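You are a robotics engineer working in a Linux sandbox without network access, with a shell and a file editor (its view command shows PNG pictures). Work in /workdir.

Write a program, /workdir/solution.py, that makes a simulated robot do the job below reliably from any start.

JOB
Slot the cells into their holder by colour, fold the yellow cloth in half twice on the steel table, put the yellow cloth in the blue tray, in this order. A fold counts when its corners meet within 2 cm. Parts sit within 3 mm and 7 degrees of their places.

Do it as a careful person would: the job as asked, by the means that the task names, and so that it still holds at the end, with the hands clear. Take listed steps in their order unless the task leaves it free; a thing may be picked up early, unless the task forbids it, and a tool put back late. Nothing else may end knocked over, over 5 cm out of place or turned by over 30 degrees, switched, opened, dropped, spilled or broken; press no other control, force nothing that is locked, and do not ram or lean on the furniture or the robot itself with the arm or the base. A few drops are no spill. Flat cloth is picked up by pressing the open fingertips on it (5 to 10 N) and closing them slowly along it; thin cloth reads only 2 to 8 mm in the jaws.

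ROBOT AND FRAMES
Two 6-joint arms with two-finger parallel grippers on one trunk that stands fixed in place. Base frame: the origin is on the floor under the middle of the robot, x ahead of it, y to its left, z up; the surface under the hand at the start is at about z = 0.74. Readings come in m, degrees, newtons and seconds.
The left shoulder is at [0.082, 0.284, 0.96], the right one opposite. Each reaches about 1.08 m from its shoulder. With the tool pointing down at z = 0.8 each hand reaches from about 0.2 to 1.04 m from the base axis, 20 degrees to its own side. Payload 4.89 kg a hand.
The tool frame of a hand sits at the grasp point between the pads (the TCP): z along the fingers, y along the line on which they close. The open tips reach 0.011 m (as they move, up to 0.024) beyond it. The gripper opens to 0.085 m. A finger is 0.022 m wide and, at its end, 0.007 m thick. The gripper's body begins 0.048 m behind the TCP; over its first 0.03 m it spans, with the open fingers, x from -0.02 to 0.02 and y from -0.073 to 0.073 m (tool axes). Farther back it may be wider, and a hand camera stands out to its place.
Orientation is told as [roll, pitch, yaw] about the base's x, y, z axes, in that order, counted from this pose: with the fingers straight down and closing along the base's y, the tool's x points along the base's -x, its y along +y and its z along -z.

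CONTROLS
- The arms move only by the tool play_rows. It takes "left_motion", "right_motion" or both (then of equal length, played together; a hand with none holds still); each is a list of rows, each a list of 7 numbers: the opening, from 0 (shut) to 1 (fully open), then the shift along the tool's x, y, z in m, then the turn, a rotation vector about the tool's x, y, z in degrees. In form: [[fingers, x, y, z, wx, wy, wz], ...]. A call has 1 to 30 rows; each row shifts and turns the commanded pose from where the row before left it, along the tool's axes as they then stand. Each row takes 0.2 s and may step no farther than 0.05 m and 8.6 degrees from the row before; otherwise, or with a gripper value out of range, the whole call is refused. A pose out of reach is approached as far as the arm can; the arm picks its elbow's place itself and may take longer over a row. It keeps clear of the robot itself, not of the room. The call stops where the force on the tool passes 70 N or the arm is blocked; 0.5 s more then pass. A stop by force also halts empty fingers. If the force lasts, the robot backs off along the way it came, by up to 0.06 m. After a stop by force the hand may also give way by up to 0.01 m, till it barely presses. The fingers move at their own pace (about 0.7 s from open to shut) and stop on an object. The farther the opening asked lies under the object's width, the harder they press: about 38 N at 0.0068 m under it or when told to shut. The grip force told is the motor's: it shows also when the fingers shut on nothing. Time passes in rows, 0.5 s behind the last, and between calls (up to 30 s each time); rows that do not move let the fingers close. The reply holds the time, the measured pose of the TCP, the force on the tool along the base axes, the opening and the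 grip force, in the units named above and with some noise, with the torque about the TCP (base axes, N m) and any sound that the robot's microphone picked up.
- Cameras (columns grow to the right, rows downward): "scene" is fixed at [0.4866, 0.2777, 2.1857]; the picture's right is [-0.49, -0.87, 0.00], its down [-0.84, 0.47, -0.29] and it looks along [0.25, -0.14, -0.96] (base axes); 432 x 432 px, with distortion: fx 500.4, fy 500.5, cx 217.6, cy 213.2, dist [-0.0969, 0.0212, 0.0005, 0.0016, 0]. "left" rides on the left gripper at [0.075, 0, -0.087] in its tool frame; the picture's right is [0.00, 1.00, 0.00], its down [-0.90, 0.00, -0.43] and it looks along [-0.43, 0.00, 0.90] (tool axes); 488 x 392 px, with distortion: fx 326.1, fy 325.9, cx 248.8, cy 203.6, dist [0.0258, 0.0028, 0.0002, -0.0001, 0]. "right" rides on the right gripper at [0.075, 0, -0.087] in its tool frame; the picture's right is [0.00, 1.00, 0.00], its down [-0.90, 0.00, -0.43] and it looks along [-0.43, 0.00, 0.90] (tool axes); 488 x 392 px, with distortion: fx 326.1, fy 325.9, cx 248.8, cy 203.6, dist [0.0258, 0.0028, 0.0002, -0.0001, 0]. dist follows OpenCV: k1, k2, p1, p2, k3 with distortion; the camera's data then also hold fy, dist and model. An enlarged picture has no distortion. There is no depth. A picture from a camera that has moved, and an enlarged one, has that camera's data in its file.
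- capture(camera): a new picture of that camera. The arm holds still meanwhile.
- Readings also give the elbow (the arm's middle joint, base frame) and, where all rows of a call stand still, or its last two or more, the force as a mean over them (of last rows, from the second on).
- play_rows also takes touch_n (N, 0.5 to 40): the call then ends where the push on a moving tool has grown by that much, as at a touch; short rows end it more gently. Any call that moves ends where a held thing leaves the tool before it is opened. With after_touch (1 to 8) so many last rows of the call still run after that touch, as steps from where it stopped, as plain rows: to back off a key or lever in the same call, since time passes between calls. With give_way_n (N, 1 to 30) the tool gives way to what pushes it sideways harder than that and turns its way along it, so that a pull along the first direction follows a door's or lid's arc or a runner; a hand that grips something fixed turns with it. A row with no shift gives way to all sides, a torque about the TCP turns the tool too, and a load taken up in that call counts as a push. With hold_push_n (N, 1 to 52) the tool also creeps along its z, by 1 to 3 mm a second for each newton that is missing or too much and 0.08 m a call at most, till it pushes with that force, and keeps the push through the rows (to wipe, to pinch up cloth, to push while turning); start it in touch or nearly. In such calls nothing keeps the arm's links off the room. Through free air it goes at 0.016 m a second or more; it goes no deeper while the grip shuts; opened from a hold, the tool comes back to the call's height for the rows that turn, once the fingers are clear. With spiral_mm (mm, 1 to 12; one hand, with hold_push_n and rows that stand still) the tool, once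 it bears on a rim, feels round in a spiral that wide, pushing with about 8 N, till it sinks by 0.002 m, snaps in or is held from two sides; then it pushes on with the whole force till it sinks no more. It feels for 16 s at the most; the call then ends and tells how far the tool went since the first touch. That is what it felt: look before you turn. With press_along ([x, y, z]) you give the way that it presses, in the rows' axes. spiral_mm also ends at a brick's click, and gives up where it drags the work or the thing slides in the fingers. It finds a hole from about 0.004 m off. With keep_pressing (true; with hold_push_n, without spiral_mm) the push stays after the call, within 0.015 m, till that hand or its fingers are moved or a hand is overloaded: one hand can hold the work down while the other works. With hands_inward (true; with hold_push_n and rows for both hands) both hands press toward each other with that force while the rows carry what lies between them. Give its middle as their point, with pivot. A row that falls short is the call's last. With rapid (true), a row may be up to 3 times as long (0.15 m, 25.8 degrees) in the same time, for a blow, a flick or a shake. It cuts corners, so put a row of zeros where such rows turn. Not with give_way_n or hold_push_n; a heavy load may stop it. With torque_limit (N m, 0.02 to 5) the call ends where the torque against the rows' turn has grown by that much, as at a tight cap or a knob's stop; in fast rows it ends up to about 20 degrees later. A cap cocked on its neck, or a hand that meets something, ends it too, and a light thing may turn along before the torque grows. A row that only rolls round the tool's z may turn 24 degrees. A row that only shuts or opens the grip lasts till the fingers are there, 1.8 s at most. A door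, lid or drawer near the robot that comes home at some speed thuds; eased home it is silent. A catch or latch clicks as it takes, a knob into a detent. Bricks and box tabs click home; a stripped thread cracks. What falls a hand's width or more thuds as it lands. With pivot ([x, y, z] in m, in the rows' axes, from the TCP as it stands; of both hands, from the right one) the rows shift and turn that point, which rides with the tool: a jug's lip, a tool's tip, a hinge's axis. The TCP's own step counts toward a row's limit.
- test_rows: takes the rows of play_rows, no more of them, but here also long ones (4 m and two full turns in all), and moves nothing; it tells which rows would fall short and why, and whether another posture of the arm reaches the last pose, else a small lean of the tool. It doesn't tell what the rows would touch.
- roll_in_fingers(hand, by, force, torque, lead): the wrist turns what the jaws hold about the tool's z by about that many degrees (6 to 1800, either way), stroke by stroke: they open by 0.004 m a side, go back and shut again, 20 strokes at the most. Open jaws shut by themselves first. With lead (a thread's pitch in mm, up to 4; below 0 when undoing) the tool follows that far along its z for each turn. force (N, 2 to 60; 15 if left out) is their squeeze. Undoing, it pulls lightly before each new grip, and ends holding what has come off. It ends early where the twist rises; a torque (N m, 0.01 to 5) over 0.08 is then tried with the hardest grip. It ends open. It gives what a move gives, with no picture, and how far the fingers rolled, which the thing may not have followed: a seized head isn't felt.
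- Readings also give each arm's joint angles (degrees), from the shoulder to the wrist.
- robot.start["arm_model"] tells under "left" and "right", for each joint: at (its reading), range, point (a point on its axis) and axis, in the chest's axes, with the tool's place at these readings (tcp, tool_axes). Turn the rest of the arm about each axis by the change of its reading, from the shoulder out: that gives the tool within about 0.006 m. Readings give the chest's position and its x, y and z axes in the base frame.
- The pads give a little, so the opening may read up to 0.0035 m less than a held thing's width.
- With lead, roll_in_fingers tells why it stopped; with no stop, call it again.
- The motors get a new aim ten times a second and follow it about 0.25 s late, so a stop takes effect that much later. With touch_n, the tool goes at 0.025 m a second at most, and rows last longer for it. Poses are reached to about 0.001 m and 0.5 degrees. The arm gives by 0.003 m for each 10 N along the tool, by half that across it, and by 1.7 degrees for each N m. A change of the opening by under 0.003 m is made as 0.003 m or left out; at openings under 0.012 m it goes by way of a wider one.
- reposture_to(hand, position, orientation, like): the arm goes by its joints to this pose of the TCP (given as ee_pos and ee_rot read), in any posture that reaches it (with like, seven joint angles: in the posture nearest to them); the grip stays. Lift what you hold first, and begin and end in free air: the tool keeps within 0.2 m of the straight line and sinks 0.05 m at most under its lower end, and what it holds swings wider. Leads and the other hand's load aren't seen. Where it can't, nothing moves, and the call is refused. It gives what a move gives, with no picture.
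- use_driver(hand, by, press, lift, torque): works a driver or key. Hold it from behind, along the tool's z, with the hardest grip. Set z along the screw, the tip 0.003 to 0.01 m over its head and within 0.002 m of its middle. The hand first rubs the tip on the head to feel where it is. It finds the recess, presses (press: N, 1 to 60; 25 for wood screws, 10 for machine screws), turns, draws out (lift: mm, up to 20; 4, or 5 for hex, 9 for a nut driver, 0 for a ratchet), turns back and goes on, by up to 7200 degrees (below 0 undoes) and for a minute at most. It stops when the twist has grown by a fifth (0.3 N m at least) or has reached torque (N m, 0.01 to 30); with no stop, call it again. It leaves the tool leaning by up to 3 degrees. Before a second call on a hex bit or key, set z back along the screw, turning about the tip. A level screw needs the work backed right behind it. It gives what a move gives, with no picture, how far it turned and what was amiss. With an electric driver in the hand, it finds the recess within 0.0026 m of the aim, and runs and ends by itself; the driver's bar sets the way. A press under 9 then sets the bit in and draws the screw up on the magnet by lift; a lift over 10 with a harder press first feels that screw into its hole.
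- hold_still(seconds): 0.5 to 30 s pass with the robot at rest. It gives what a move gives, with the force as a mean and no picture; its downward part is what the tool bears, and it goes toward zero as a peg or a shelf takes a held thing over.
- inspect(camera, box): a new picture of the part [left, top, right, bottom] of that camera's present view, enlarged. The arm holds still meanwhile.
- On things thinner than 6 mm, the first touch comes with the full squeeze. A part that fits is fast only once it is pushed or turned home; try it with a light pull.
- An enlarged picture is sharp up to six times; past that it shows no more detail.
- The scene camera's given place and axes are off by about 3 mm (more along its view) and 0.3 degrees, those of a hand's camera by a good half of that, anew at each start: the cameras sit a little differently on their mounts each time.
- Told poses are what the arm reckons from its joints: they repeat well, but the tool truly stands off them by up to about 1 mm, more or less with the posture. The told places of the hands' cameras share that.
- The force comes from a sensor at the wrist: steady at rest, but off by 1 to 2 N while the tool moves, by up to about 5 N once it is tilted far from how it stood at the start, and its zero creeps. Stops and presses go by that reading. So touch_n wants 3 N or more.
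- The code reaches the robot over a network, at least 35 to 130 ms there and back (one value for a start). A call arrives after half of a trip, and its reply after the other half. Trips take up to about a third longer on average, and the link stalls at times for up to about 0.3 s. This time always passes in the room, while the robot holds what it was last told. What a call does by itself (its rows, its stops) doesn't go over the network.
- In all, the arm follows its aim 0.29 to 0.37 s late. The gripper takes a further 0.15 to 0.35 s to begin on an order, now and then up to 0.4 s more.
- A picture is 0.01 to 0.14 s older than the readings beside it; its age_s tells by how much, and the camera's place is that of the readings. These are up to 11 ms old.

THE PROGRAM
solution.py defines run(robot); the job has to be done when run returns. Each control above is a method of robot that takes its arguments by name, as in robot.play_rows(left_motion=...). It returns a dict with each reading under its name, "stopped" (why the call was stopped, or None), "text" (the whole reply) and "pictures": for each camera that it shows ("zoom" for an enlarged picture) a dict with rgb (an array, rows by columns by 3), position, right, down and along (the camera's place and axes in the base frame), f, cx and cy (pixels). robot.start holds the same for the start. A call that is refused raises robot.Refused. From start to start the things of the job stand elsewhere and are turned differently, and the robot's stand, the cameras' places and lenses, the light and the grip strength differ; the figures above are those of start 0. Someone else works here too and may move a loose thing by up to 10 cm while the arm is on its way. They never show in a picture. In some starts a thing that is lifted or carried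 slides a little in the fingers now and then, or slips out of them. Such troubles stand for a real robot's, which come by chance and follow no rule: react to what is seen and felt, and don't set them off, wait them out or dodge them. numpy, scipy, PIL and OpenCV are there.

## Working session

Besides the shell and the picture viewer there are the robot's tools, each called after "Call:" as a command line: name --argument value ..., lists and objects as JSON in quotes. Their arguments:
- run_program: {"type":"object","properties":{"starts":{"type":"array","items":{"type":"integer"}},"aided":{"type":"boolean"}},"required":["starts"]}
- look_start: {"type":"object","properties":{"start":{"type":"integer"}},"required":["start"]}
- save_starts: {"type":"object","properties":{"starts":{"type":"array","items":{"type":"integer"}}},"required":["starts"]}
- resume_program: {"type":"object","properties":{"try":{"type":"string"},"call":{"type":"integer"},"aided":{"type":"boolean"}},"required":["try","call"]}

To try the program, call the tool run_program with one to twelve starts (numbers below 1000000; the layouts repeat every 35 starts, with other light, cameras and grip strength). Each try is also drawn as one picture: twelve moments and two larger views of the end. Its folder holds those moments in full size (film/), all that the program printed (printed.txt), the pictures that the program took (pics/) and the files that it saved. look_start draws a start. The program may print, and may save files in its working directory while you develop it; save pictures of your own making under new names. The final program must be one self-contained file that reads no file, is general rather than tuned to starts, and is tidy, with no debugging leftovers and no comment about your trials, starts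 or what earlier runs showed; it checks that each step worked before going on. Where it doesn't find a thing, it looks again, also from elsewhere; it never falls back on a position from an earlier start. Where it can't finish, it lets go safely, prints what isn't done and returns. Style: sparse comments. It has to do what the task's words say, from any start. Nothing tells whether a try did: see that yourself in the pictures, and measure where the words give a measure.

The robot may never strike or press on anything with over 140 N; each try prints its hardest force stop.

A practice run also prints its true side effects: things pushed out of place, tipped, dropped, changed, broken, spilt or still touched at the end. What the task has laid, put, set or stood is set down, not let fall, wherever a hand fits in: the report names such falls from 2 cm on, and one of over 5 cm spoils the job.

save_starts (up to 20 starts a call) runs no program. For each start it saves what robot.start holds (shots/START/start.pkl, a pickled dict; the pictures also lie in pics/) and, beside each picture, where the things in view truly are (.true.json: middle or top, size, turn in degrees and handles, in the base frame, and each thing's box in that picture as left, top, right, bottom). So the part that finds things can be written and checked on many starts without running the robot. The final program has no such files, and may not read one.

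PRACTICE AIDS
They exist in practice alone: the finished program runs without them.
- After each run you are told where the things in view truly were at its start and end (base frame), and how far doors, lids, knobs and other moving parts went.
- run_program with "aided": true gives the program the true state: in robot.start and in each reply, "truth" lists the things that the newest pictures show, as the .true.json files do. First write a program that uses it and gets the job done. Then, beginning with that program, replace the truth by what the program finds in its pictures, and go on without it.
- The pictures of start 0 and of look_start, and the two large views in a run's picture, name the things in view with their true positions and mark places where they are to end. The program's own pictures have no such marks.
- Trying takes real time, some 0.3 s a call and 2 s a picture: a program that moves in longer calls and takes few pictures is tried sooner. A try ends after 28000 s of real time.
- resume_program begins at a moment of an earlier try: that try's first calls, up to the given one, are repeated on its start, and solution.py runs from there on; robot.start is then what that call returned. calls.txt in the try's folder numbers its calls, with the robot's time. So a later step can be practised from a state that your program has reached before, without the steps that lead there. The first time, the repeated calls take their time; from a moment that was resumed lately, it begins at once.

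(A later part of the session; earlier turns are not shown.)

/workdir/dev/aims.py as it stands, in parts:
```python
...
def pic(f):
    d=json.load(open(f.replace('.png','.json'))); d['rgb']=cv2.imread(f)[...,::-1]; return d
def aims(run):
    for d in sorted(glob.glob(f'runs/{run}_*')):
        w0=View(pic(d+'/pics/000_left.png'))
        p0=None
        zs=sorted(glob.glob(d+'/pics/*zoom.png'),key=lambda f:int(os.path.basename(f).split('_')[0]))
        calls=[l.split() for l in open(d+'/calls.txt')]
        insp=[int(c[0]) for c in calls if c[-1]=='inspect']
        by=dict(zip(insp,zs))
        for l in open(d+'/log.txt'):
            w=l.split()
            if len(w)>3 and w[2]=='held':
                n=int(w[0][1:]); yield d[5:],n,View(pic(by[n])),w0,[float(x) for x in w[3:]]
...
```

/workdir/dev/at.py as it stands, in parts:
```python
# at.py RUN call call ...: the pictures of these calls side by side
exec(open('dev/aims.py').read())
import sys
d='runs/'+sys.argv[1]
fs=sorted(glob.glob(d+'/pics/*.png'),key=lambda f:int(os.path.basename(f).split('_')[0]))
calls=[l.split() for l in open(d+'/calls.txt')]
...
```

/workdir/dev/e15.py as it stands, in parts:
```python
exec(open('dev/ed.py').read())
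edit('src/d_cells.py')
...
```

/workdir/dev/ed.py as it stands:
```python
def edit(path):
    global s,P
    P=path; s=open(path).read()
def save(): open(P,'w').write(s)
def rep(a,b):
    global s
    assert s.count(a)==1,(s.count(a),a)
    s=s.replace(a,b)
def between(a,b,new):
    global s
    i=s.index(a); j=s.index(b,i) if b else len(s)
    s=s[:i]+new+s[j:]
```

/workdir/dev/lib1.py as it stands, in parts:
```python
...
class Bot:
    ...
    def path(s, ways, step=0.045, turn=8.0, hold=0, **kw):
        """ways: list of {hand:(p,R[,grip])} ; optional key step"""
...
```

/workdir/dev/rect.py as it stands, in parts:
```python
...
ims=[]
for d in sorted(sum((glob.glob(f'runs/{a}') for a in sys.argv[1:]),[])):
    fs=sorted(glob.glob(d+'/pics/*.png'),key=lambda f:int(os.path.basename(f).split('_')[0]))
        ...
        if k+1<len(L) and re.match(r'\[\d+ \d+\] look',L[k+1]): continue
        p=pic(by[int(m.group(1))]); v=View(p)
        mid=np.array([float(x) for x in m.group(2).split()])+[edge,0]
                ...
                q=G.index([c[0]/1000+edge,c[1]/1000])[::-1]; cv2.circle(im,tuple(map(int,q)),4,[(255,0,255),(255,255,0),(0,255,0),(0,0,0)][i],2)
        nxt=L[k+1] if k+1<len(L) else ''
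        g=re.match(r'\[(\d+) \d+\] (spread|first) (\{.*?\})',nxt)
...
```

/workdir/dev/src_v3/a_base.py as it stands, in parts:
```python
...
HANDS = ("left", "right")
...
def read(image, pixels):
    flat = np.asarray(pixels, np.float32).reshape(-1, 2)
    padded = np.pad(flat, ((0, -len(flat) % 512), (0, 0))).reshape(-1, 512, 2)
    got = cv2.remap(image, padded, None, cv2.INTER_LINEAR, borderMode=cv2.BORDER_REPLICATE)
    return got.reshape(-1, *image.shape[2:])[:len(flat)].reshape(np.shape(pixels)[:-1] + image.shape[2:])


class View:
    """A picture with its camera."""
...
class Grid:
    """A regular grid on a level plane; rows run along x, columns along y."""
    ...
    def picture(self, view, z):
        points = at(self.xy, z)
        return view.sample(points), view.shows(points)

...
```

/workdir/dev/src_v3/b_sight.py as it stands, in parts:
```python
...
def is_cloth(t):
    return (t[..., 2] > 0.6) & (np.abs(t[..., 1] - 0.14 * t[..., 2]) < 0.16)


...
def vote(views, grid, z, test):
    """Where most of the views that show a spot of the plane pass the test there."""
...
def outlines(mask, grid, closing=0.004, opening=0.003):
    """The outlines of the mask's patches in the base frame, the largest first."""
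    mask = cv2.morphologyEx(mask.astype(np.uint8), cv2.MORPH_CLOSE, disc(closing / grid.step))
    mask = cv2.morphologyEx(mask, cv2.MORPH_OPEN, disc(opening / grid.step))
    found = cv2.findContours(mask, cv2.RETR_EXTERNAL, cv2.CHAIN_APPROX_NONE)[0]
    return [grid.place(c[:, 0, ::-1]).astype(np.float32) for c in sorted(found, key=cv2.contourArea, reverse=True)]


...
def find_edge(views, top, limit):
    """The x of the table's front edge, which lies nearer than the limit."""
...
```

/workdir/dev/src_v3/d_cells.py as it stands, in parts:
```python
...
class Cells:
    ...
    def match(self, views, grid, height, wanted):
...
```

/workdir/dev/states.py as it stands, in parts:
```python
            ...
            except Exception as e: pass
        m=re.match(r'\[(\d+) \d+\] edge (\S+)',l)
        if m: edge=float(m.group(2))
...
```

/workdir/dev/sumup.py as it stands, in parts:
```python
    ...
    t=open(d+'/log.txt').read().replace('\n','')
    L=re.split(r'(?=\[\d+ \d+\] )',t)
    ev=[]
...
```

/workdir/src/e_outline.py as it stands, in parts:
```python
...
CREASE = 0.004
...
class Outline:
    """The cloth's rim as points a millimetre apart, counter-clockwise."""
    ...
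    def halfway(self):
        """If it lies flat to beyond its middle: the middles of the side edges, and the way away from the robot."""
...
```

Call:
resume_program --try "047_start18" --call 226 --aided true

```text
start 18: the program ran to its end; ended at 574 s after 104 calls; force stops 0; side effects: none; picture: runs/049_start18/film.png
truly, at the start (base frame, m): red reference cell middle [0.897, 0.324, 0.764], turned -119.0 degrees; orange reference cell middle [0.694, 0.11, 0.764], turned 44.0 degrees; yellow reference cell middle [0.81, 0.018, 0.764], turned 83.0 degrees; green reference cell middle [0.677, 0.302, 0.764], turned -121.0 degrees; blue reference cell middle [0.776, 0.052, 0.764], turned 172.0 degrees; purple reference cell middle [0.736, 0.121, 0.764], turned -82.0 degrees; pink reference cell middle [0.925, -0.019, 0.764], turned -79.0 degrees; white reference cell middle [0.793, 0.273, 0.764], turned 152.0 degrees; grey reference cell middle [0.757, -0.058, 0.764], turned -47.0 degrees; black reference cell middle [0.793, 0.124, 0.764], turned -99.0 degrees; yellow cloth middle [0.844, -0.207, 0.756], its own corners [[0.846, -0.15, 0.741], [0.916, -0.247, 0.741], [0.852, -0.325, 0.741], [0.7, -0.141, 0.741]], 33% lying open; steel table top [1.024, -0.16, 0.74], turned -90.0 degrees; cel tray top [0.84, -0.5, 0.744], turned -90.0 degrees; blue tray middle [0.84, -0.5, 0.751], turned -90.0 degrees; wooden cell holder middle [0.91, 0.15, 0.753], turned -90.0 degrees
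truly, at the end (base frame, m): red reference cell middle [0.93, 0.23, 0.772], turned -90.0 degrees; blue reference cell middle [0.931, 0.07, 0.772], turned -89.0 degrees; black reference cell middle [0.889, 0.07, 0.772], turned -90.0 degrees; yellow cloth middle [0.807, -0.13, 0.744], its own corners [[0.722, 0.048, 0.741], [0.658, -0.26, 0.741], [0.865, -0.296, 0.749], [0.887, 0.012, 0.746]], 68% lying open; steel table top [1.024, -0.16, 0.74], turned -90.0 degrees; cel tray top [0.84, -0.5, 0.744], turned -90.0 degrees; wooden cell holder middle [0.905, 0.15, 0.753], turned -90.0 degrees; blue tray middle [0.84, -0.5, 0.751], turned -90.0 degrees; leaflet middle [1.305, -0.018, 0.873], turned -92.0 degrees
```

```bash
cd /workdir && cat runs/049_start18/log.txt
```

```text
[12 404] (0.045, 7, 0, 0) pressed [[0.2, 0.01, 0.0], [0.2, -0.01, -0.2]] shut [ 16. -19.  17. -19.] [0.0027, 0.0024] lift [ 20. -29.  19. -31.] back [  4.  -5.  -1. -19.]
[25 424] (0.045, 7, 5, 0) pressed [[4.8, 0.06, 0.0], [5.6, 0.08, -0.2]] shut [ 13. -13.  19. -15.] [0.0024, 0.0024] lift [ 22. -19.  21. -29.] back [ 7.  3.  0. -8.]
[38 450] (0.045, 10, 5, 0) pressed [[9.5, 0.05, 0.5], [9.5, 0.14, -0.2]] shut [ 12. -10.  21.  -9.] [0.0024, 0.0027] lift [ 20. -15.  27. -21.] back [ 12.  10.  22. -17.]
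[51 479] (0.045, 7, 5, 0.5) pressed [[5.3, 0.03, 0.5], [6.3, -0.01, 0.1]] shut [ 10. -11.  -8. -16.] [0.0068, 0.0024] lift [ 24. -13. -13. -28.] back [ 20.  12. -14.   5.]
[64 503] (0.045, 7, 5, -0.5) pressed [[5.0, 0.14, 0.4], [6.3, 0.1, -0.1]] shut [  5. -13.  17. -18.] [0.0076, 0.0068] lift [  6. -23.  19. -13.] back [  2. -13.   4. -23.]
[77 522] (0.035, 7, 5, 0) pressed [[6.7, 0.12, 0.0], [6.3, 0.2, -0.5]] shut [ 13. -13.  11.  -4.] [0.0024, 0.0024] lift [ 21. -25.   9. -17.] back [ 21. -16.  -3. -12.]
[89 546] (0.045, 7, 0, 0) pressed [[0.8, -0.09, 0.0], [0.5, 0.03, 0.0]] shut [ 10. -17.  18.   0.] [0.0032, 0.0072] lift [  7. -18.  15. -10.] back [ 7. -4.  7.  8.]
[102 574] (0.045, 7, 5, 0) pressed [[6.7, 0.17, -0.2], [6.3, 0.14, 0.0]] shut [ -2. -20.  -6. -19.] [0.002, 0.008] lift [ -2. -22.  -7. -12.] back [ -2. -10.  -8.  16.]
```

```bash
cd /workdir && cat dev/aims.py | head -30; grep -n "def find_edge" -A16 src/b_sight.py; grep -n "def vote" -A16 src/b_sight.py;  grep -n "def outlines" -A16 src/b_sight.py
cat > dev/bias.py <<'EOF'
exec(open('dev/aims.py').read())
import sys
rows=[]
for d in sorted(sum((glob.glob(f'runs/{a}_*') for a in sys.argv[1:]),[])):
    if not os.path.exists(d+'/log.txt'): continue
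    fs=sorted(glob.glob(d+'/pics/*.png'),key=lambda f:int(os.path.basename(f).split('_')[0]))
    caps=[int(c[0]) for c in (l.split() for l in open(d+'/calls.txt')) if c[-1] in('inspect','capture')]
    by=dict(zip(caps,[f for f in fs if not os.path.basename(f).startswith('000')]))
    L=re.split(r'(?=\[\d+ \d+\] )',open(d+'/log.txt').read().replace('\n',''))
    edge=None
    for k,l in enumerate(L):
        m=re.match(r'\[(\d+) \d+\] edge (\S+)',l)
        if m: edge=float(m.group(2))
        m=re.match(r'\[(\d+) \d+\] bench (\S+)',l)
        if m: top=float(m.group(2))
        if '] first' in l and edge and 'TRUE' in L[k-2]:
            c=int(re.match(r'\[(\d+)',l).group(1)); v=View(pic(by[c]),True)
            P=np.array(eval(L[k-2].split('TRUE')[1]))/1000+[edge,0,0]
            mid=P[:,:2].mean(0); g=Grid(mid-0.3,mid+0.3,0.001)
            o=Outline(outlines(vote([v],g,top+0.002,is_cloth),g,0.002,0.002)[0])
            near=P[np.argsort(P[:,0])[:2],:2]; near=near[np.argsort(-near[:,1])]
            ms,ahead=o.halfway()
            aim=[(ms[h]-near[i])@ahead*1000+CREASE*500-157.5 for i,h in enumerate(HANDS)]
            es=[]
            for y0 in (mid[1]+0.14,mid[1]-0.14):
                G=Grid((edge-0.03,y0-0.06),(edge+0.02,y0+0.06),0.0005); t,sh=G.picture(v,top)
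                prof=np.median(t[...,0],1); gr=ndimage.gaussian_filter1d(prof,2,order=1)
                es.append((G.xy[np.argmin(gr),0,0]-edge)*1000 if sh.all() else np.nan)
            rows.append(aim+es); print(d[5:].ljust(14),c,np.round(aim,1),np.round(es,1),round(find_edge([v],top,edge+0.09)-edge,4))
R=np.array(rows); R=R[~np.isnan(R).any(1)]
print(len(R),'aim mean',R[:,:2].mean(0),'sd',R[:,:2].std(0),'edge mean',R[:,2:].mean(0),'resid',(R[:,:2]-R[:,2:]).mean(0),(R[:,:2]-R[:,2:]).std(0))
EOF
python3 dev/bias.py 038 042 046 047 | awk '!s[$1]++'
```

```text
import glob,os,cv2,json,re,pickle
exec(open('dev/reach.py').read())
def pic(f):
    d=json.load(open(f.replace('.png','.json'))); d['rgb']=cv2.imread(f)[...,::-1]; return d
def aims(run):
    for d in sorted(glob.glob(f'runs/{run}_*')):
        w0=View(pic(d+'/pics/000_left.png'))
        p0=None
        zs=sorted(glob.glob(d+'/pics/*zoom.png'),key=lambda f:int(os.path.basename(f).split('_')[0]))
        calls=[l.split() for l in open(d+'/calls.txt')]
        insp=[int(c[0]) for c in calls if c[-1]=='inspect']
        by=dict(zip(insp,zs))
        for l in open(d+'/log.txt'):
            w=l.split()
            if len(w)>3 and w[2]=='held':
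                n=int(w[0][1:]); yield d[5:],n,View(pic(by[n])),w0,[float(x) for x in w[3:]]
def toolpose(view,w0):
    r0=downward()
    rot=view.axes.T@w0.axes@r0
    return rot
103:def find_edge(views, top, limit):
104-    """The x of the table's front edge, which lies nearer than the limit."""
105-    total = count = 0
106-    for view in views:
107-        tones, shown = ROOM.picture(view, top)
108-        shown = ndimage.binary_erosion(shown, iterations=4)
109-        total = total + shown * np.clip(ndimage.gaussian_filter1d(tones[..., 0], 1.5, 0, order=1), -0.03, 0.03)
110-        count = count + shown
111-    x = ROOM.xy[:, 0, 0]
112-    return float(x[np.argmax(np.abs((total / np.maximum(count, 1)).sum(1)) * (x < limit))])
113-
114-
115-def find_tray(views, top):
116-    """Its middle and turn; the cloth may cut it into two patches."""
117-    patches = outlines(vote(views, ROOM, top + 0.02, is_blue), ROOM, opening=0.006)[:5]
118-    for parts in (*itertools.combinations(patches, 2), *itertools.combinations(patches, 1)):
119-        middle, size, yaw = bounds(np.vstack(parts))
69:def vote(views, grid, z, test):
70-    """Where most of the views that show a spot of the plane pass the test there."""
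71-    tally = 0
72-    for view in views:
73-        tones, shown = grid.picture(view, z)
74-        tally = tally + shown * (2 * test(tones) - 1)
75-    return tally > 0
76-
77-
78-def outlines(mask, grid, closing=0.004, opening=0.003):
79-    """The outlines of the mask's patches in the base frame, the largest first."""
80-    mask = cv2.morphologyEx(mask.astype(np.uint8), cv2.MORPH_CLOSE, disc(closing / grid.step))
81-    mask = cv2.morphologyEx(mask, cv2.MORPH_OPEN, disc(opening / grid.step))
82-    found = cv2.findContours(mask, cv2.RETR_EXTERNAL, cv2.CHAIN_APPROX_NONE)[0]
83-    return [grid.place(c[:, 0, ::-1]).astype(np.float32) for c in sorted(found, key=cv2.contourArea, reverse=True)]
84-
85-
78:def outlines(mask, grid, closing=0.004, opening=0.003):
79-    """The outlines of the mask's patches in the base frame, the largest first."""
80-    mask = cv2.morphologyEx(mask.astype(np.uint8), cv2.MORPH_CLOSE, disc(closing / grid.step))
81-    mask = cv2.morphologyEx(mask, cv2.MORPH_OPEN, disc(opening / grid.step))
82-    found = cv2.findContours(mask, cv2.RETR_EXTERNAL, cv2.CHAIN_APPROX_NONE)[0]
83-    return [grid.place(c[:, 0, ::-1]).astype(np.float32) for c in sorted(found, key=cv2.contourArea, reverse=True)]
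84-
85-
86-def bounds(outline):
87-    """The middle of the smallest rectangle round the points, its sizes along x and y, and its turn."""
88-    middle, size, angle = cv2.minAreaRect(np.float32(outline))
89-    yaw = wrap(angle, 90)
90-    return np.array(middle), np.array(size if round((angle - yaw) / 90) % 2 == 0 else size[::-1]), yaw
91-
92-
93-# ---------------------------------------------------------------- the table and what stands on it
94-
038_start0     221 [-0.4 -0.7] [nan nan] -0.0001
038_start19    215 [ 1.6 -0.2] [nan nan] -0.0018
038_start2     226 [-1.   0.1] [nan nan] -0.0021
038_start20    221 [-0.5  0.3] [nan nan] -0.0019
038_start21    304 [1.5 3.6] [nan nan] 0.0034
038_start24    206 [-3.7 -3.4] [nan nan] -0.006
038_start26    214 [0.5 1. ] [nan nan] -0.0
038_start3     233 [-2.3 -2.4] [nan nan] -0.0038
038_start34    227 [-0.7  0.1] [nan nan] -0.0004
038_start4     237 [-3.2 -3.7] [nan nan] -0.0059
038_start5     212 [1.1 2. ] [nan nan] 0.0022
038_start6     228 [-0.9 -0.2] [nan nan] -0.0036
042_start1     233 [1.5 1.7] [nan nan] 0.0018
042_start12    215 [0.  0.5] [nan nan] 0.0019
042_start19    214 [1.7 0.5] [nan nan] 0.002
042_start28    222 [2.4 2.4] [nan nan] 0.0022
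042_start29    229 [-0.   0.3] [nan nan] 0.0003
042_start30    239 [6.1 7.2] [nan nan] 0.006
042_start31    212 [-0.8  0.2] [nan nan] -0.0025
042_start4     248 [-2.3 -3.1] [nan nan] -0.004
042_start50    220 [-0.2  2.4] [nan nan] -0.0004
042_start51    210 [-0.1  2.4] [nan nan] -0.0015
042_start7     235 [1.2 1.8] [nan nan] -0.0007
042_start8     277 [-0.1 -0.6] [nan nan] -0.002
046_start0     757 [-0.1 -0.1] [nan nan] 0.0018
046_start10    339 [-4.2 -4.2] [nan nan] 0.0592
046_start13    482 [ 0.1 -0.5] [nan nan] 0.0343
046_start14    513 [0.  2.8] [nan nan] 0.0364
046_start15    495 [-1.5 -2.7] [nan nan] 0.0281
046_start17    530 [-0.4 -2.2] [nan nan] 0.0007
046_start2     373 [-0.8 -0.1] [nan nan] -0.0002
046_start21    586 [3.6 4.2] [nan nan] 0.0033
046_start23    330 [-0.3  0.2] [nan nan] 0.0021
046_start27    372 [-3.  -1.9] [nan nan] 0.0001
046_start33    432 [-1.1 -3.4] [nan nan] 0.0309
046_start5     540 [ 0.9 -1.8] [nan nan] 0.0324
047_start1     229 [1.  1.8] [nan nan] -0.0023
047_start11    212 [-2.  -0.6] [nan nan] -0.0038
047_start16    210 [0.5 2.2] [nan nan] -0.0002
047_start17    223 [-2.7 -0.8] [nan nan] 0.0006
047_start18    224 [-4.4 -2.8] [nan nan] -0.006
047_start21    340 [2.  1.8] [nan nan] 0.0014
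047_start22    214 [1.4 1. ] [nan nan] 0.0018
047_start25    224 [3.3 2.8] [nan nan] 0.0039
047_start3     241 [-2.6 -1. ] [nan nan] -0.0018
047_start32    263 [2.8 2.4] [nan nan] 0.002
047_start6     228 [-1.6 -0.9] [nan nan] -0.0037
047_start9     221 [0.6 0.8] [nan nan] 0.0002
0 aim mean [nan nan] sd [nan nan] edge mean [nan nan] resid [nan nan] [nan nan]/workdir/dev/bias.py:31: RuntimeWarning: Mean of empty slice.
  print(len(R),'aim mean',R[:,:2].mean(0),'sd',R[:,:2].std(0),'edge mean',R[:,2:].mean(0),'resid',(R[:,:2]-R[:,2:]).mean(0),(R[:,:2]-R[:,2:]).std(0))
numpy/_core/_methods.py:136: RuntimeWarning: invalid value encountered in divide
  ret = um.true_divide(
numpy/_core/_methods.py:222: RuntimeWarning: Degrees of freedom <= 0 for slice
  ret = _var(a, axis=axis, dtype=dtype, out=out, ddof=ddof,
numpy/_core/_methods.py:180: RuntimeWarning: invalid value encountered in divide
  arrmean = um.true_divide(arrmean, div, out=arrmean,
numpy/_core/_methods.py:211: RuntimeWarning: invalid value encountered in divide
  ret = um.true_divide(
```

```bash
cd /workdir && python3 - <<'EOF'
exec(open('dev/ed.py').read())
edit('dev/bias.py')
between("            es=[]\n","R=np.array(rows)",'''            G=Grid((edge-0.014,mid[1]-0.25),(edge+0.014,mid[1]+0.25),0.0005); t,sh=G.picture(v,top)
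            free=(sh&~is_cloth(t)).all(0); prof=np.median(t[:,free,0],1); gr=ndimage.gaussian_filter1d(prof,2,order=1)
            es=[(G.xy[np.argmax(np.abs(gr)),0,0]-edge)*1000]*2
            rows.append(aim+es); profs.append(prof-prof[-1]); print(d[5:].ljust(14),c,np.round(aim,1),np.round(es[0],1),free.sum(),round(v.origin[0]-edge,3),np.round(gr[np.argmax(np.abs(gr))],3))
''')
rep("rows=[]\n","rows=[];profs=[]\n")
s+='''
im=np.full((500,1120,3),255,np.uint8)
for p,r in zip(profs,rows):
    x=(np.arange(len(p))*0.5-14-np.mean(r[:2]))*36+560; cv2.polylines(im,[np.int32(np.c_[x,350-p*250])],False,tuple(int(c) for c in np.random.randint(0,200,3)),1)
cv2.line(im,(560,0),(560,500),0); cv2.imwrite('view/a.png',im)
'''
save()
EOF
python3 dev/bias.py 038 042 046 047 | awk '!s[$1]++'
```

```text
038_start0     221 [-0.4 -0.7] -1.0 1000 -0.009 -0.092
038_start19    215 [ 1.6 -0.2] -0.5 1000 -0.009 -0.076
038_start2     226 [-1.   0.1] -2.0 1000 -0.009 -0.078
038_start20    221 [-0.5  0.3] -1.0 821 0.033 -0.104
038_start21    304 [1.5 3.6] 1.5 718 0.077 -0.082
038_start24    206 [-3.7 -3.4] -5.0 1000 -0.009 -0.104
038_start26    214 [0.5 1. ] 0.5 1000 0.033 -0.073
038_start3     233 [-2.3 -2.4] -2.5 849 0.034 -0.103
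038_start34    227 [-0.7  0.1] -0.5 969 -0.008 -0.077
038_start4     237 [-3.2 -3.7] -3.5 1000 0.034 -0.09
038_start5     212 [1.1 2. ] 0.0 1000 0.033 -0.066
038_start6     228 [-0.9 -0.2] -2.0 843 -0.009 -0.086
042_start1     233 [1.5 1.7] 0.0 1000 0.033 -0.106
042_start12    215 [0.  0.5] 0.5 1000 0.075 -0.076
042_start19    214 [1.7 0.5] 0.0 1000 -0.009 -0.073
042_start28    222 [2.4 2.4] 2.0 1000 0.033 -0.075
042_start29    229 [-0.   0.3] -0.5 1000 0.075 -0.091
042_start30    239 [6.1 7.2] 6.0 1000 0.073 -0.067
042_start31    212 [-0.8  0.2] -2.5 1000 0.075 -0.067
042_start4     248 [-2.3 -3.1] -4.0 791 0.032 -0.088
042_start50    220 [-0.2  2.4] 1.5 1000 0.075 -0.068
042_start51    210 [-0.1  2.4] 0.0 1000 0.074 -0.079
042_start7     235 [1.2 1.8] 0.5 1000 0.033 -0.078
042_start8     277 [-0.1 -0.6] -1.0 1000 0.034 -0.076
046_start0     757 [-0.1 -0.1] -1.0 1000 -0.008 -0.08
046_start10    339 [-4.2 -4.2] -14.0 0 0.064 nan
046_start13    482 [ 0.1 -0.5] -14.0 0 0.049 nan
046_start14    513 [0.  2.8] -14.0 0 0.055 nan
046_start15    495 [-1.5 -2.7] -14.0 0 0.047 nan
046_start17    530 [-0.4 -2.2] 0.0 739 0.081 -0.058
046_start2     373 [-0.8 -0.1] -1.5 800 -0.007 -0.088
046_start21    586 [3.6 4.2] -14.0 0 0.087 nan
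046_start23    330 [-0.3  0.2] -14.0 0 0.045 nan
046_start27    372 [-3.  -1.9] -14.0 0 0.039 nan
046_start33    432 [-1.1 -3.4] -14.0 0 0.005 nan
046_start5     540 [ 0.9 -1.8] -14.0 0 0.047 nan
047_start1     229 [1.  1.8] 0.0 1000 0.032 -0.102
047_start11    212 [-2.  -0.6] -2.0 1000 0.035 -0.09
047_start16    210 [0.5 2.2] 1.0 1000 0.034 -0.095
047_start17    223 [-2.7 -0.8] -0.5 1000 0.076 -0.055
047_start18    224 [-4.4 -2.8] -4.5 1000 0.075 -0.098
047_start21    340 [2.  1.8] 1.0 1000 0.076 -0.089
047_start22    214 [1.4 1. ] 1.0 1000 0.076 -0.079
047_start25    224 [3.3 2.8] 2.5 1000 0.075 -0.095
047_start3     241 [-2.6 -1. ] -2.5 956 0.033 -0.099
047_start32    263 [2.8 2.4] 2.0 1000 0.033 -0.073
047_start6     228 [-1.6 -0.9] -2.0 1000 -0.01 -0.092
047_start9     221 [0.6 0.8] -0.5 1000 0.075 -0.097
68 aim mean [-0.46523389 -0.02587782] sd [2.38745571 2.34854416] edge mean [-2.49264706 -2.49264706] resid [2.02741317 2.46676924] [4.63521814 4.42039047]
numpy/_core/fromnumeric.py:3860: RuntimeWarning: Mean of empty slice.
  return _methods._mean(a, axis=axis, dtype=dtype,
numpy/_core/_methods.py:136: RuntimeWarning: invalid value encountered in divide
  ret = um.true_divide(
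/workdir/dev/bias.py:33: RuntimeWarning: invalid value encountered in cast
  x=(np.arange(len(p))*0.5-14-np.mean(r[:2]))*36+560; cv2.polylines(im,[np.int32(np.c_[x,350-p*250])],False,tuple(int(c) for c in np.random.randint(0,200,3)),1)
```

View /workdir/view/a.png

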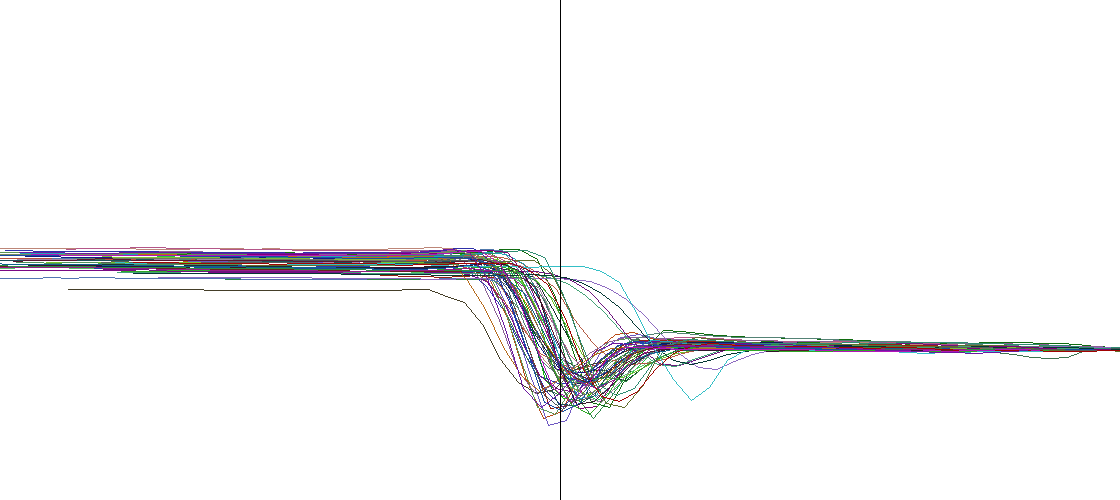

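```bash
cd /workdir && python3 - <<'EOF'
import re
def show(r,a,b,keys=None):
    L=re.split(r'(?=\[\d+ \d+\] )',open(f'runs/{r}/log.txt').read().replace('\n',''))
    print('==',r)
    for l in L:
        m=re.match(r'\[(\d+)',l)
        if m and a<=int(m.group(1))<=b and (not keys or any(k in l for k in keys)): print(re.sub(r' +',' ',l)[:200])
show('047_start11',280,340,('look','spread','shake','TROUB','bring'))
show('047_start25',300,800,('halfway',))
show('047_start1',355,380)
EOF
python3 dev/rect.py 047_start25
```

```text
== 047_start11
[291 561] look [ 0.0591 -0.2125] [0.1865 0.148 ] 14.7403 0.7094 TRUE [[12,-145,5],[128,-117,21],[41,-139,1],[23,-145,5]]
[293 563] look [ 0.0537 -0.1816] [0.1452 0.1907] -31.312 0.6915 TRUE [[12,-145,5],[128,-117,21],[41,-139,1],[23,-145,5]]
[293 563] spread {'left': (array([ 0.6927, -0.1468]), -163.21976925182628, -90), 'right': (array([ 0.6355, -0.2549]), 168.1478071505556, 90)} 0 [0.67, 0.29, 0.23, 0.14] 0.19
[303 594] TROUBLE stopped in row 8 (left hand): the force on the tool passed its limit at 71 N (the readings are from after the stop); the commanded pose is now the measured one
[311 611] look [ 0.0773 -0.0487] [0.1809 0.1373] -37.4632 0.713 TRUE [[160,-78,1],[1,-1,1],[39,-99,14],[125,-81,5]]
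[313 613] look [ 0.0745 -0.0531] [0.1786 0.1314] -37.8175 0.7377 TRUE [[160,-78,1],[1,-1,1],[39,-99,14],[125,-81,5]]
[313 613] spread None 1 [0.13, 0.1, 0.09, 0.03] 0.17
[313 613] bring [0.0855 0.0531] 83.5474
[323 636] look [ 0.1607 -0.0041] [0.1345 0.197 ] -42.5527 0.7395 TRUE [[201,81,1],[92,-76,4],[192,-70,2],[192,42,1]]
[323 636] spread {'left': (array([0.7571, 0.073 ]), -146.19206743707298, -90), 'right': (array([ 0.7354, -0.0647]), 150.8172631763119, 90)} 1 [0.2, 0.13, 0.11, 0.05] 0.2
== 047_start25
[313 603] halfway 0.1447 [0.0146, 0.0425, 0.0302] [-0.255, -0.602] 0.1913
[331 645] halfway 0.1432 [0.0088, 0.0097, 0.0304] [-0.333, -0.426] 0.203
[340 666] halfway 0.1434 [0.0092, 0.0097, 0.0305] [-0.326, -0.441] 0.2036
[361 715] halfway 0.183 [0.0295, 0.0345, 0.0085] [0.481, -0.162] 0.3654
[379 763] halfway 0.253 [0.0029, 0.0009, 0.0173] [-0.042, 0.065] 0.5795
[395 807] halfway 0.2375 [0.0066, 0.0131, 0.0034] [0.103, -0.063] 0.6322
[407 842] halfway 0.2757 [0.0017, 0.0011, 0.0006] [0.02, -0.024] 0.807
[419 882] halfway 0.2805 [0.0011, 0.0014, 0.0011] [0.01, -0.012] 0.673
[434 921] halfway 0.2816 [0.0086, 0.0453, 0.0129] [-0.38, -0.608] 0.3384
[451 962] halfway 0.2414 [0.0013, 0.0018, 0.0184] [0.03, 0.134] 0.6197
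[465 1001] halfway 0.2695 [0.004, 0.0108, 0.0015] [0.105, -0.037] 0.7506
[477 1037] halfway 0.2618 [0.0011, 0.0008, 0.0019] [-0.008, 0.037] 0.7668
[492 1080] halfway 0.282 [0.0011, 0.001, 0.0007] [0.001, -0.011] 0.7006
[506 1117] halfway 0.3033 [0.015, 0.0011, 0.0064] [-0.014, -0.076] 0.8118
[518 1157] halfway 0.2718 [0.003, 0.0013, 0.001] [0.009, 0.013] 0.8067
[533 1199] halfway 0.1994 [0.0184, 0.0349, 0.008] [-0.302, -0.802] 0.1952
[547 1237] halfway 0.3817 [0.0057, 0.0054, 0.0146] [-0.783, -0.814] 0.3713
[565 1287] halfway 0.366 [0.0584, 0.0137, 0.0238] [-0.958, -0.964] 0.3169
[575 1308] halfway 0.367 [0.0585, 0.0126, 0.0237] [-0.954, -0.985] 0.3199
[590 1350] halfway 0.2617 [0.0395, 0.0052, 0.0355] [-0.787, -0.248] 0.3044
[609 1396] halfway 0.356 [0.0294, 0.0038, 0.0151] [-0.646, -0.73] 0.3243
[627 1440] halfway 0.2794 [0.0461, 0.0137, 0.0286] [-0.844, -0.437] 0.2402
[636 1458] halfway 0.2788 [0.0455, 0.0152, 0.0286] [-0.834, -0.457] 0.2409
[650 1498] halfway 0.3066 [0.0053, 0.0046, 0.0026] [0.0, -0.13] 0.708
[665 1534] halfway 0.3458 [0.0109, 0.0222, 0.0189] [-0.805, -0.888] 0.3078
[684 1581] halfway 0.31 [0.0086, 0.0025, 0.0147] [-0.069, -0.693] 0.5727
[697 1618] halfway 0.2327 [0.0022, 0.0146, 0.0009] [0.304, -0.019] 0.679
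[709 1657] halfway 0.2538 [0.0018, 0.0018, 0.0009] [0.002, 0.032] 0.7195
[723 1699] halfway 0.3049 [0.0027, 0.0019, 0.0082] [0.01, 0.005] 0.7101
== 047_start1
[355 680] widths [0.0053, 0.0045]
[362 686] stretch 0.2087 2.7011
[363 691] widths [0.0053, 0.0045]
[367 701] look [ 0.2487 -0.0041] [0.2465 0.2728] 44.3958 0.6192 TRUE [[328,-127,1],[309,83,1],[67,5,1],[312,-92,2]]
[367 701] halfway 0.2419 [0.0263, 0.0143, 0.0312] [-0.27, -0.142] 0.4197
[367 701] spread {'left': (array([0.6691, 0.0139]), -40.27343717399975, -90), 'right': (array([ 0.756 , -0.0476]), 155.5483957613991, 90)} 2 [0.39, 0.14, 0.06, 0.01] 0.42
[369 706] agreed 0.9546
[371 720] widths [0.0025, 0.0064]
[372 721] SHORT {'left': (array([0.6691, 0.0139, 0.8139]), array([0.6676, 0.0155, 0.7773])), 'right': (array([ 0.756 , -0.0476, 0.8139]), array([ 0.7558, -0.0475, 0.7761]))} ['left_contact_force: [-4.
[373 722] TROUBLE a hand fell short of its goal
[375 725] SHORT {'left': (array([0.6686, 0.0148, 0.8994]), array([0.6711, 0.0123, 0.8318]))} ['left_contact_force: [-0.5, 0.4, -0.6]', 'left_gripper_force: 0.1', 'left hand out of reach, approached as
```

View /workdir/view/a.png

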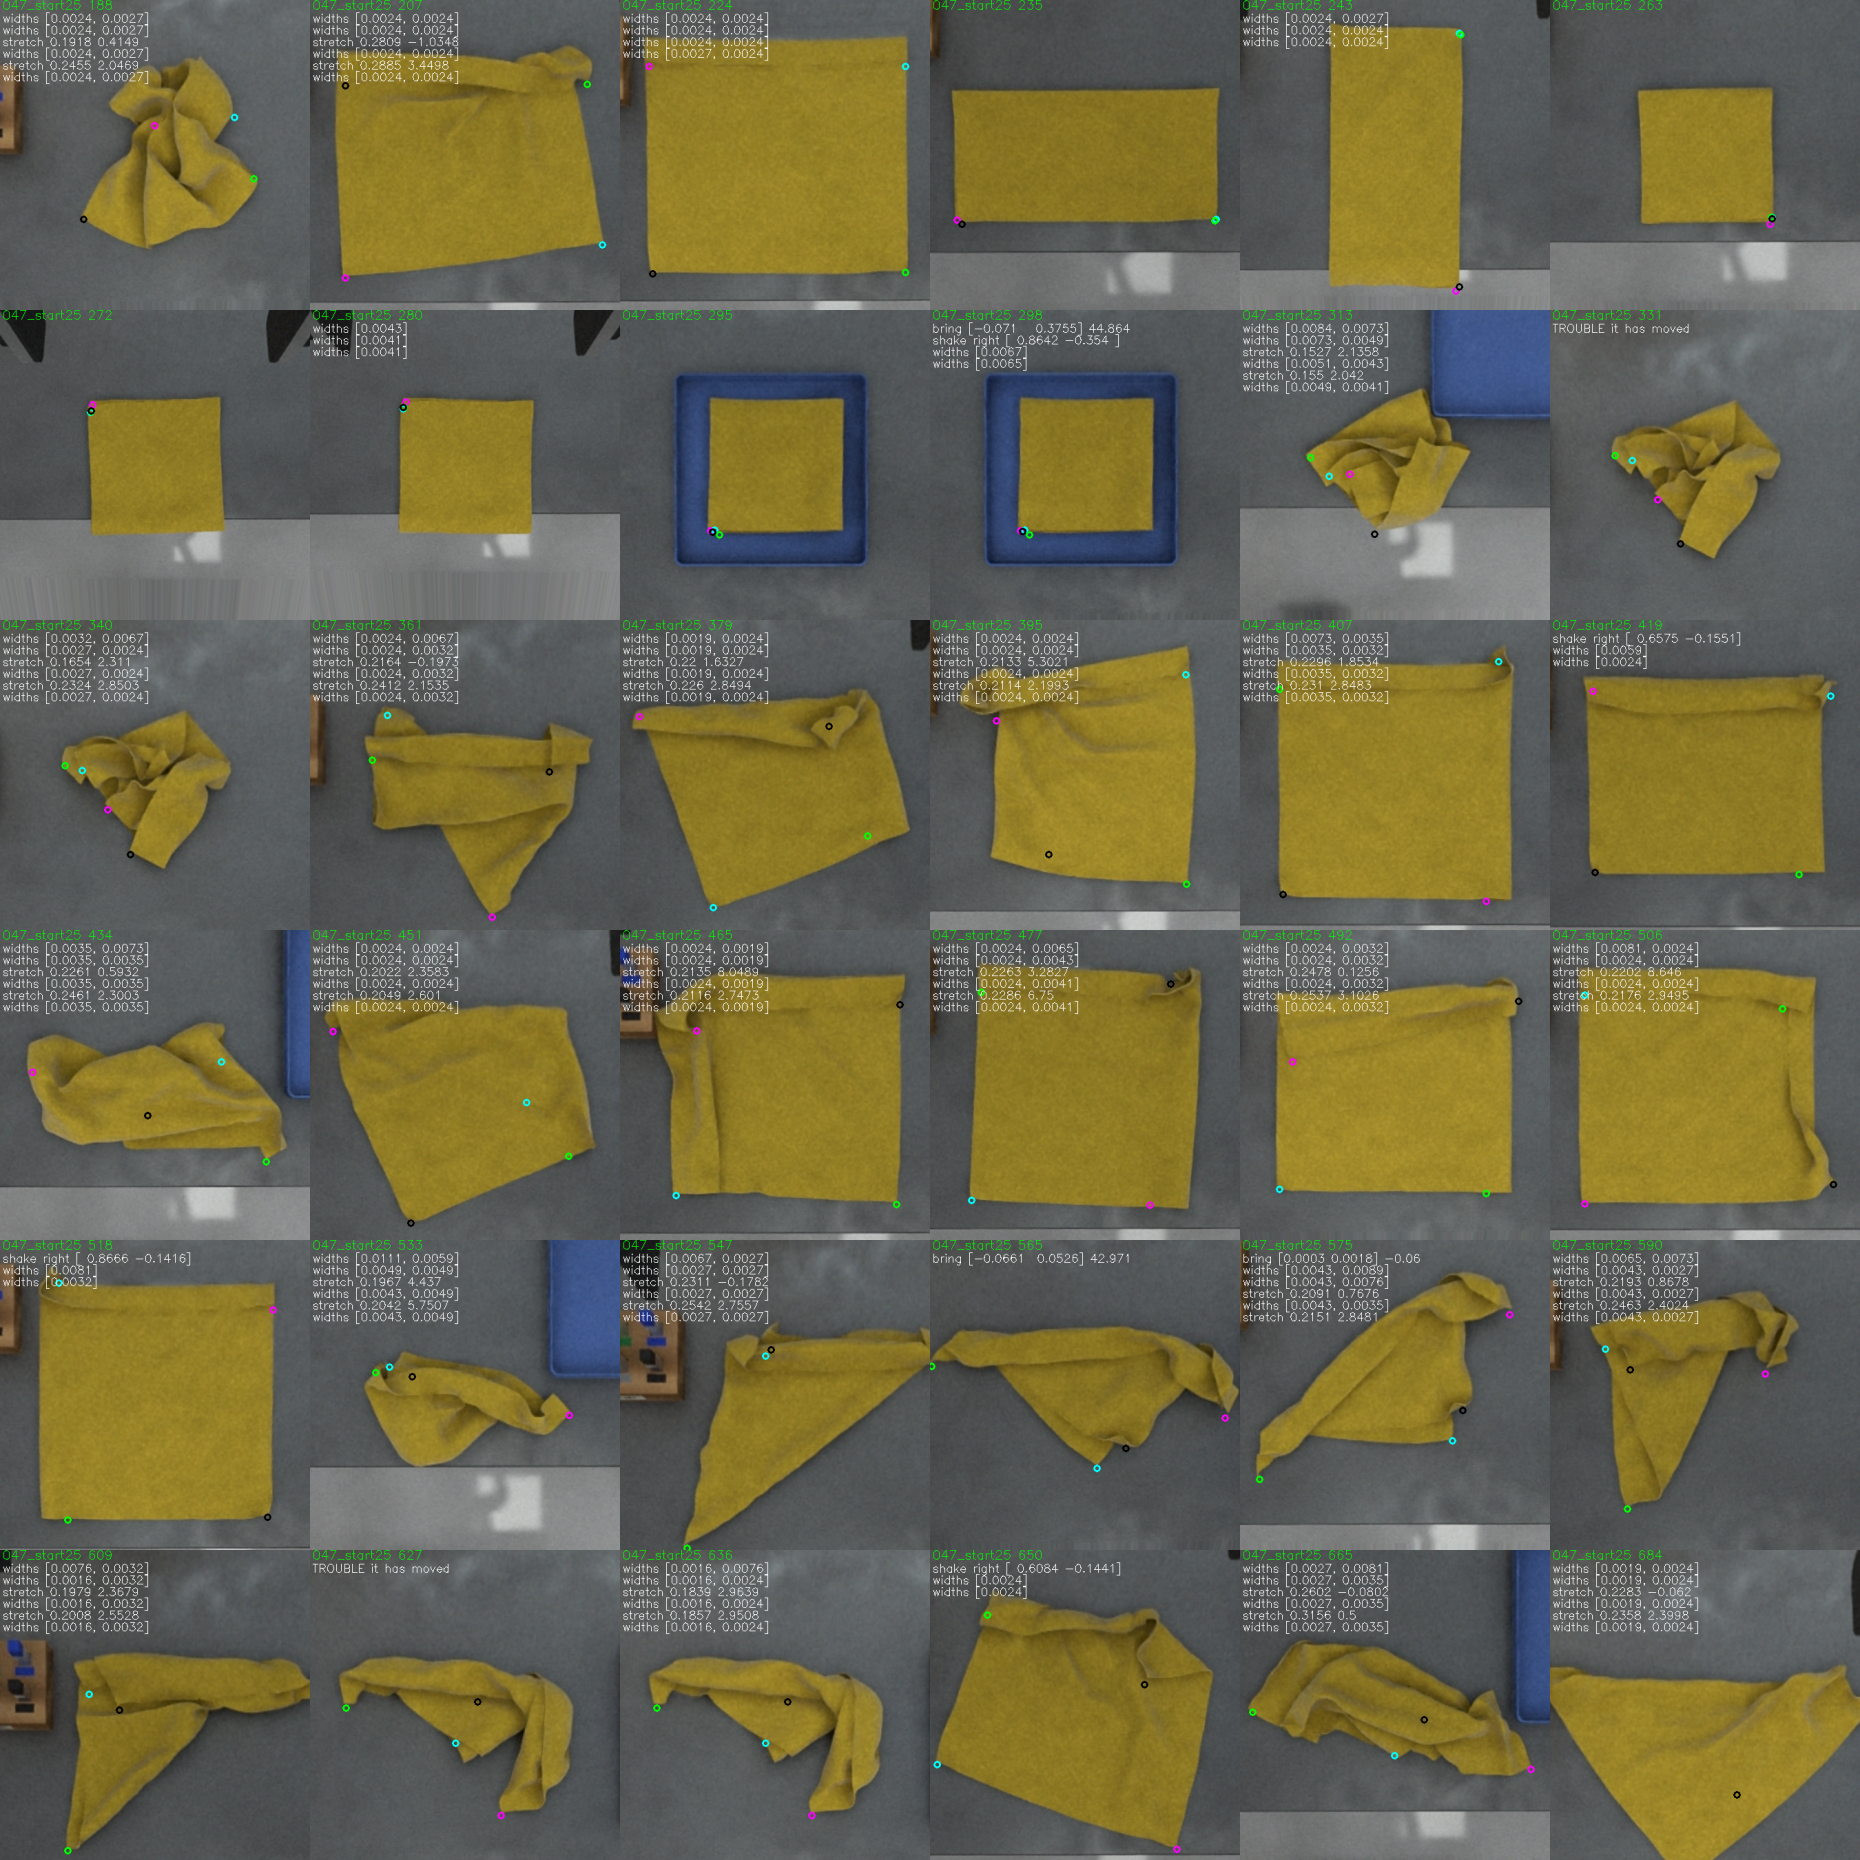

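```bash
cd /workdir && python3 - <<'EOF'
exec(open('dev/ed.py').read())
edit('dev/rect.py')
rep("nxt=L[k+1] if k+1<len(L) else ''","nxt=next((x for x in L[k+1:k+4] if re.match(r'\\[\\d+ \\d+\\] (spread|first)',x)),'')")
rep("for d in sorted(sum((glob.glob(f'runs/{a}') for a in sys.argv[1:]),[])):","only=[int(a) for a in sys.argv[1:] if a.isdigit()]\nfor d in sorted(sum((glob.glob(f'runs/{a}') for a in sys.argv[1:]),[])):")
rep("        p=pic(by[int(m.group(1))]); v=View(p)","        if only and int(m.group(1)) not in only: continue\n        p=pic(by[int(m.group(1))]); v=View(p)")
save()
EOF
python3 dev/rect.py 047_start25 395 407 419 451 465 477 492 506 518 697 709 723; cp view/a.png view/b.png; python3 dev/rect.py 047_start11 293 313 323 $(grep -o '^\[[0-9]* [0-9]*\] look' runs/047_start11/log.txt | tr -d '[' | awk '$1>323 && $1<480 {print $1}'); python3 -c "
import cv2,numpy as np
cv2.imwrite('view/a.png',np.vstack([cv2.imread('view/b.png'),cv2.imread('view/a.png')[:620]]))"
```

```text
(no output)
```

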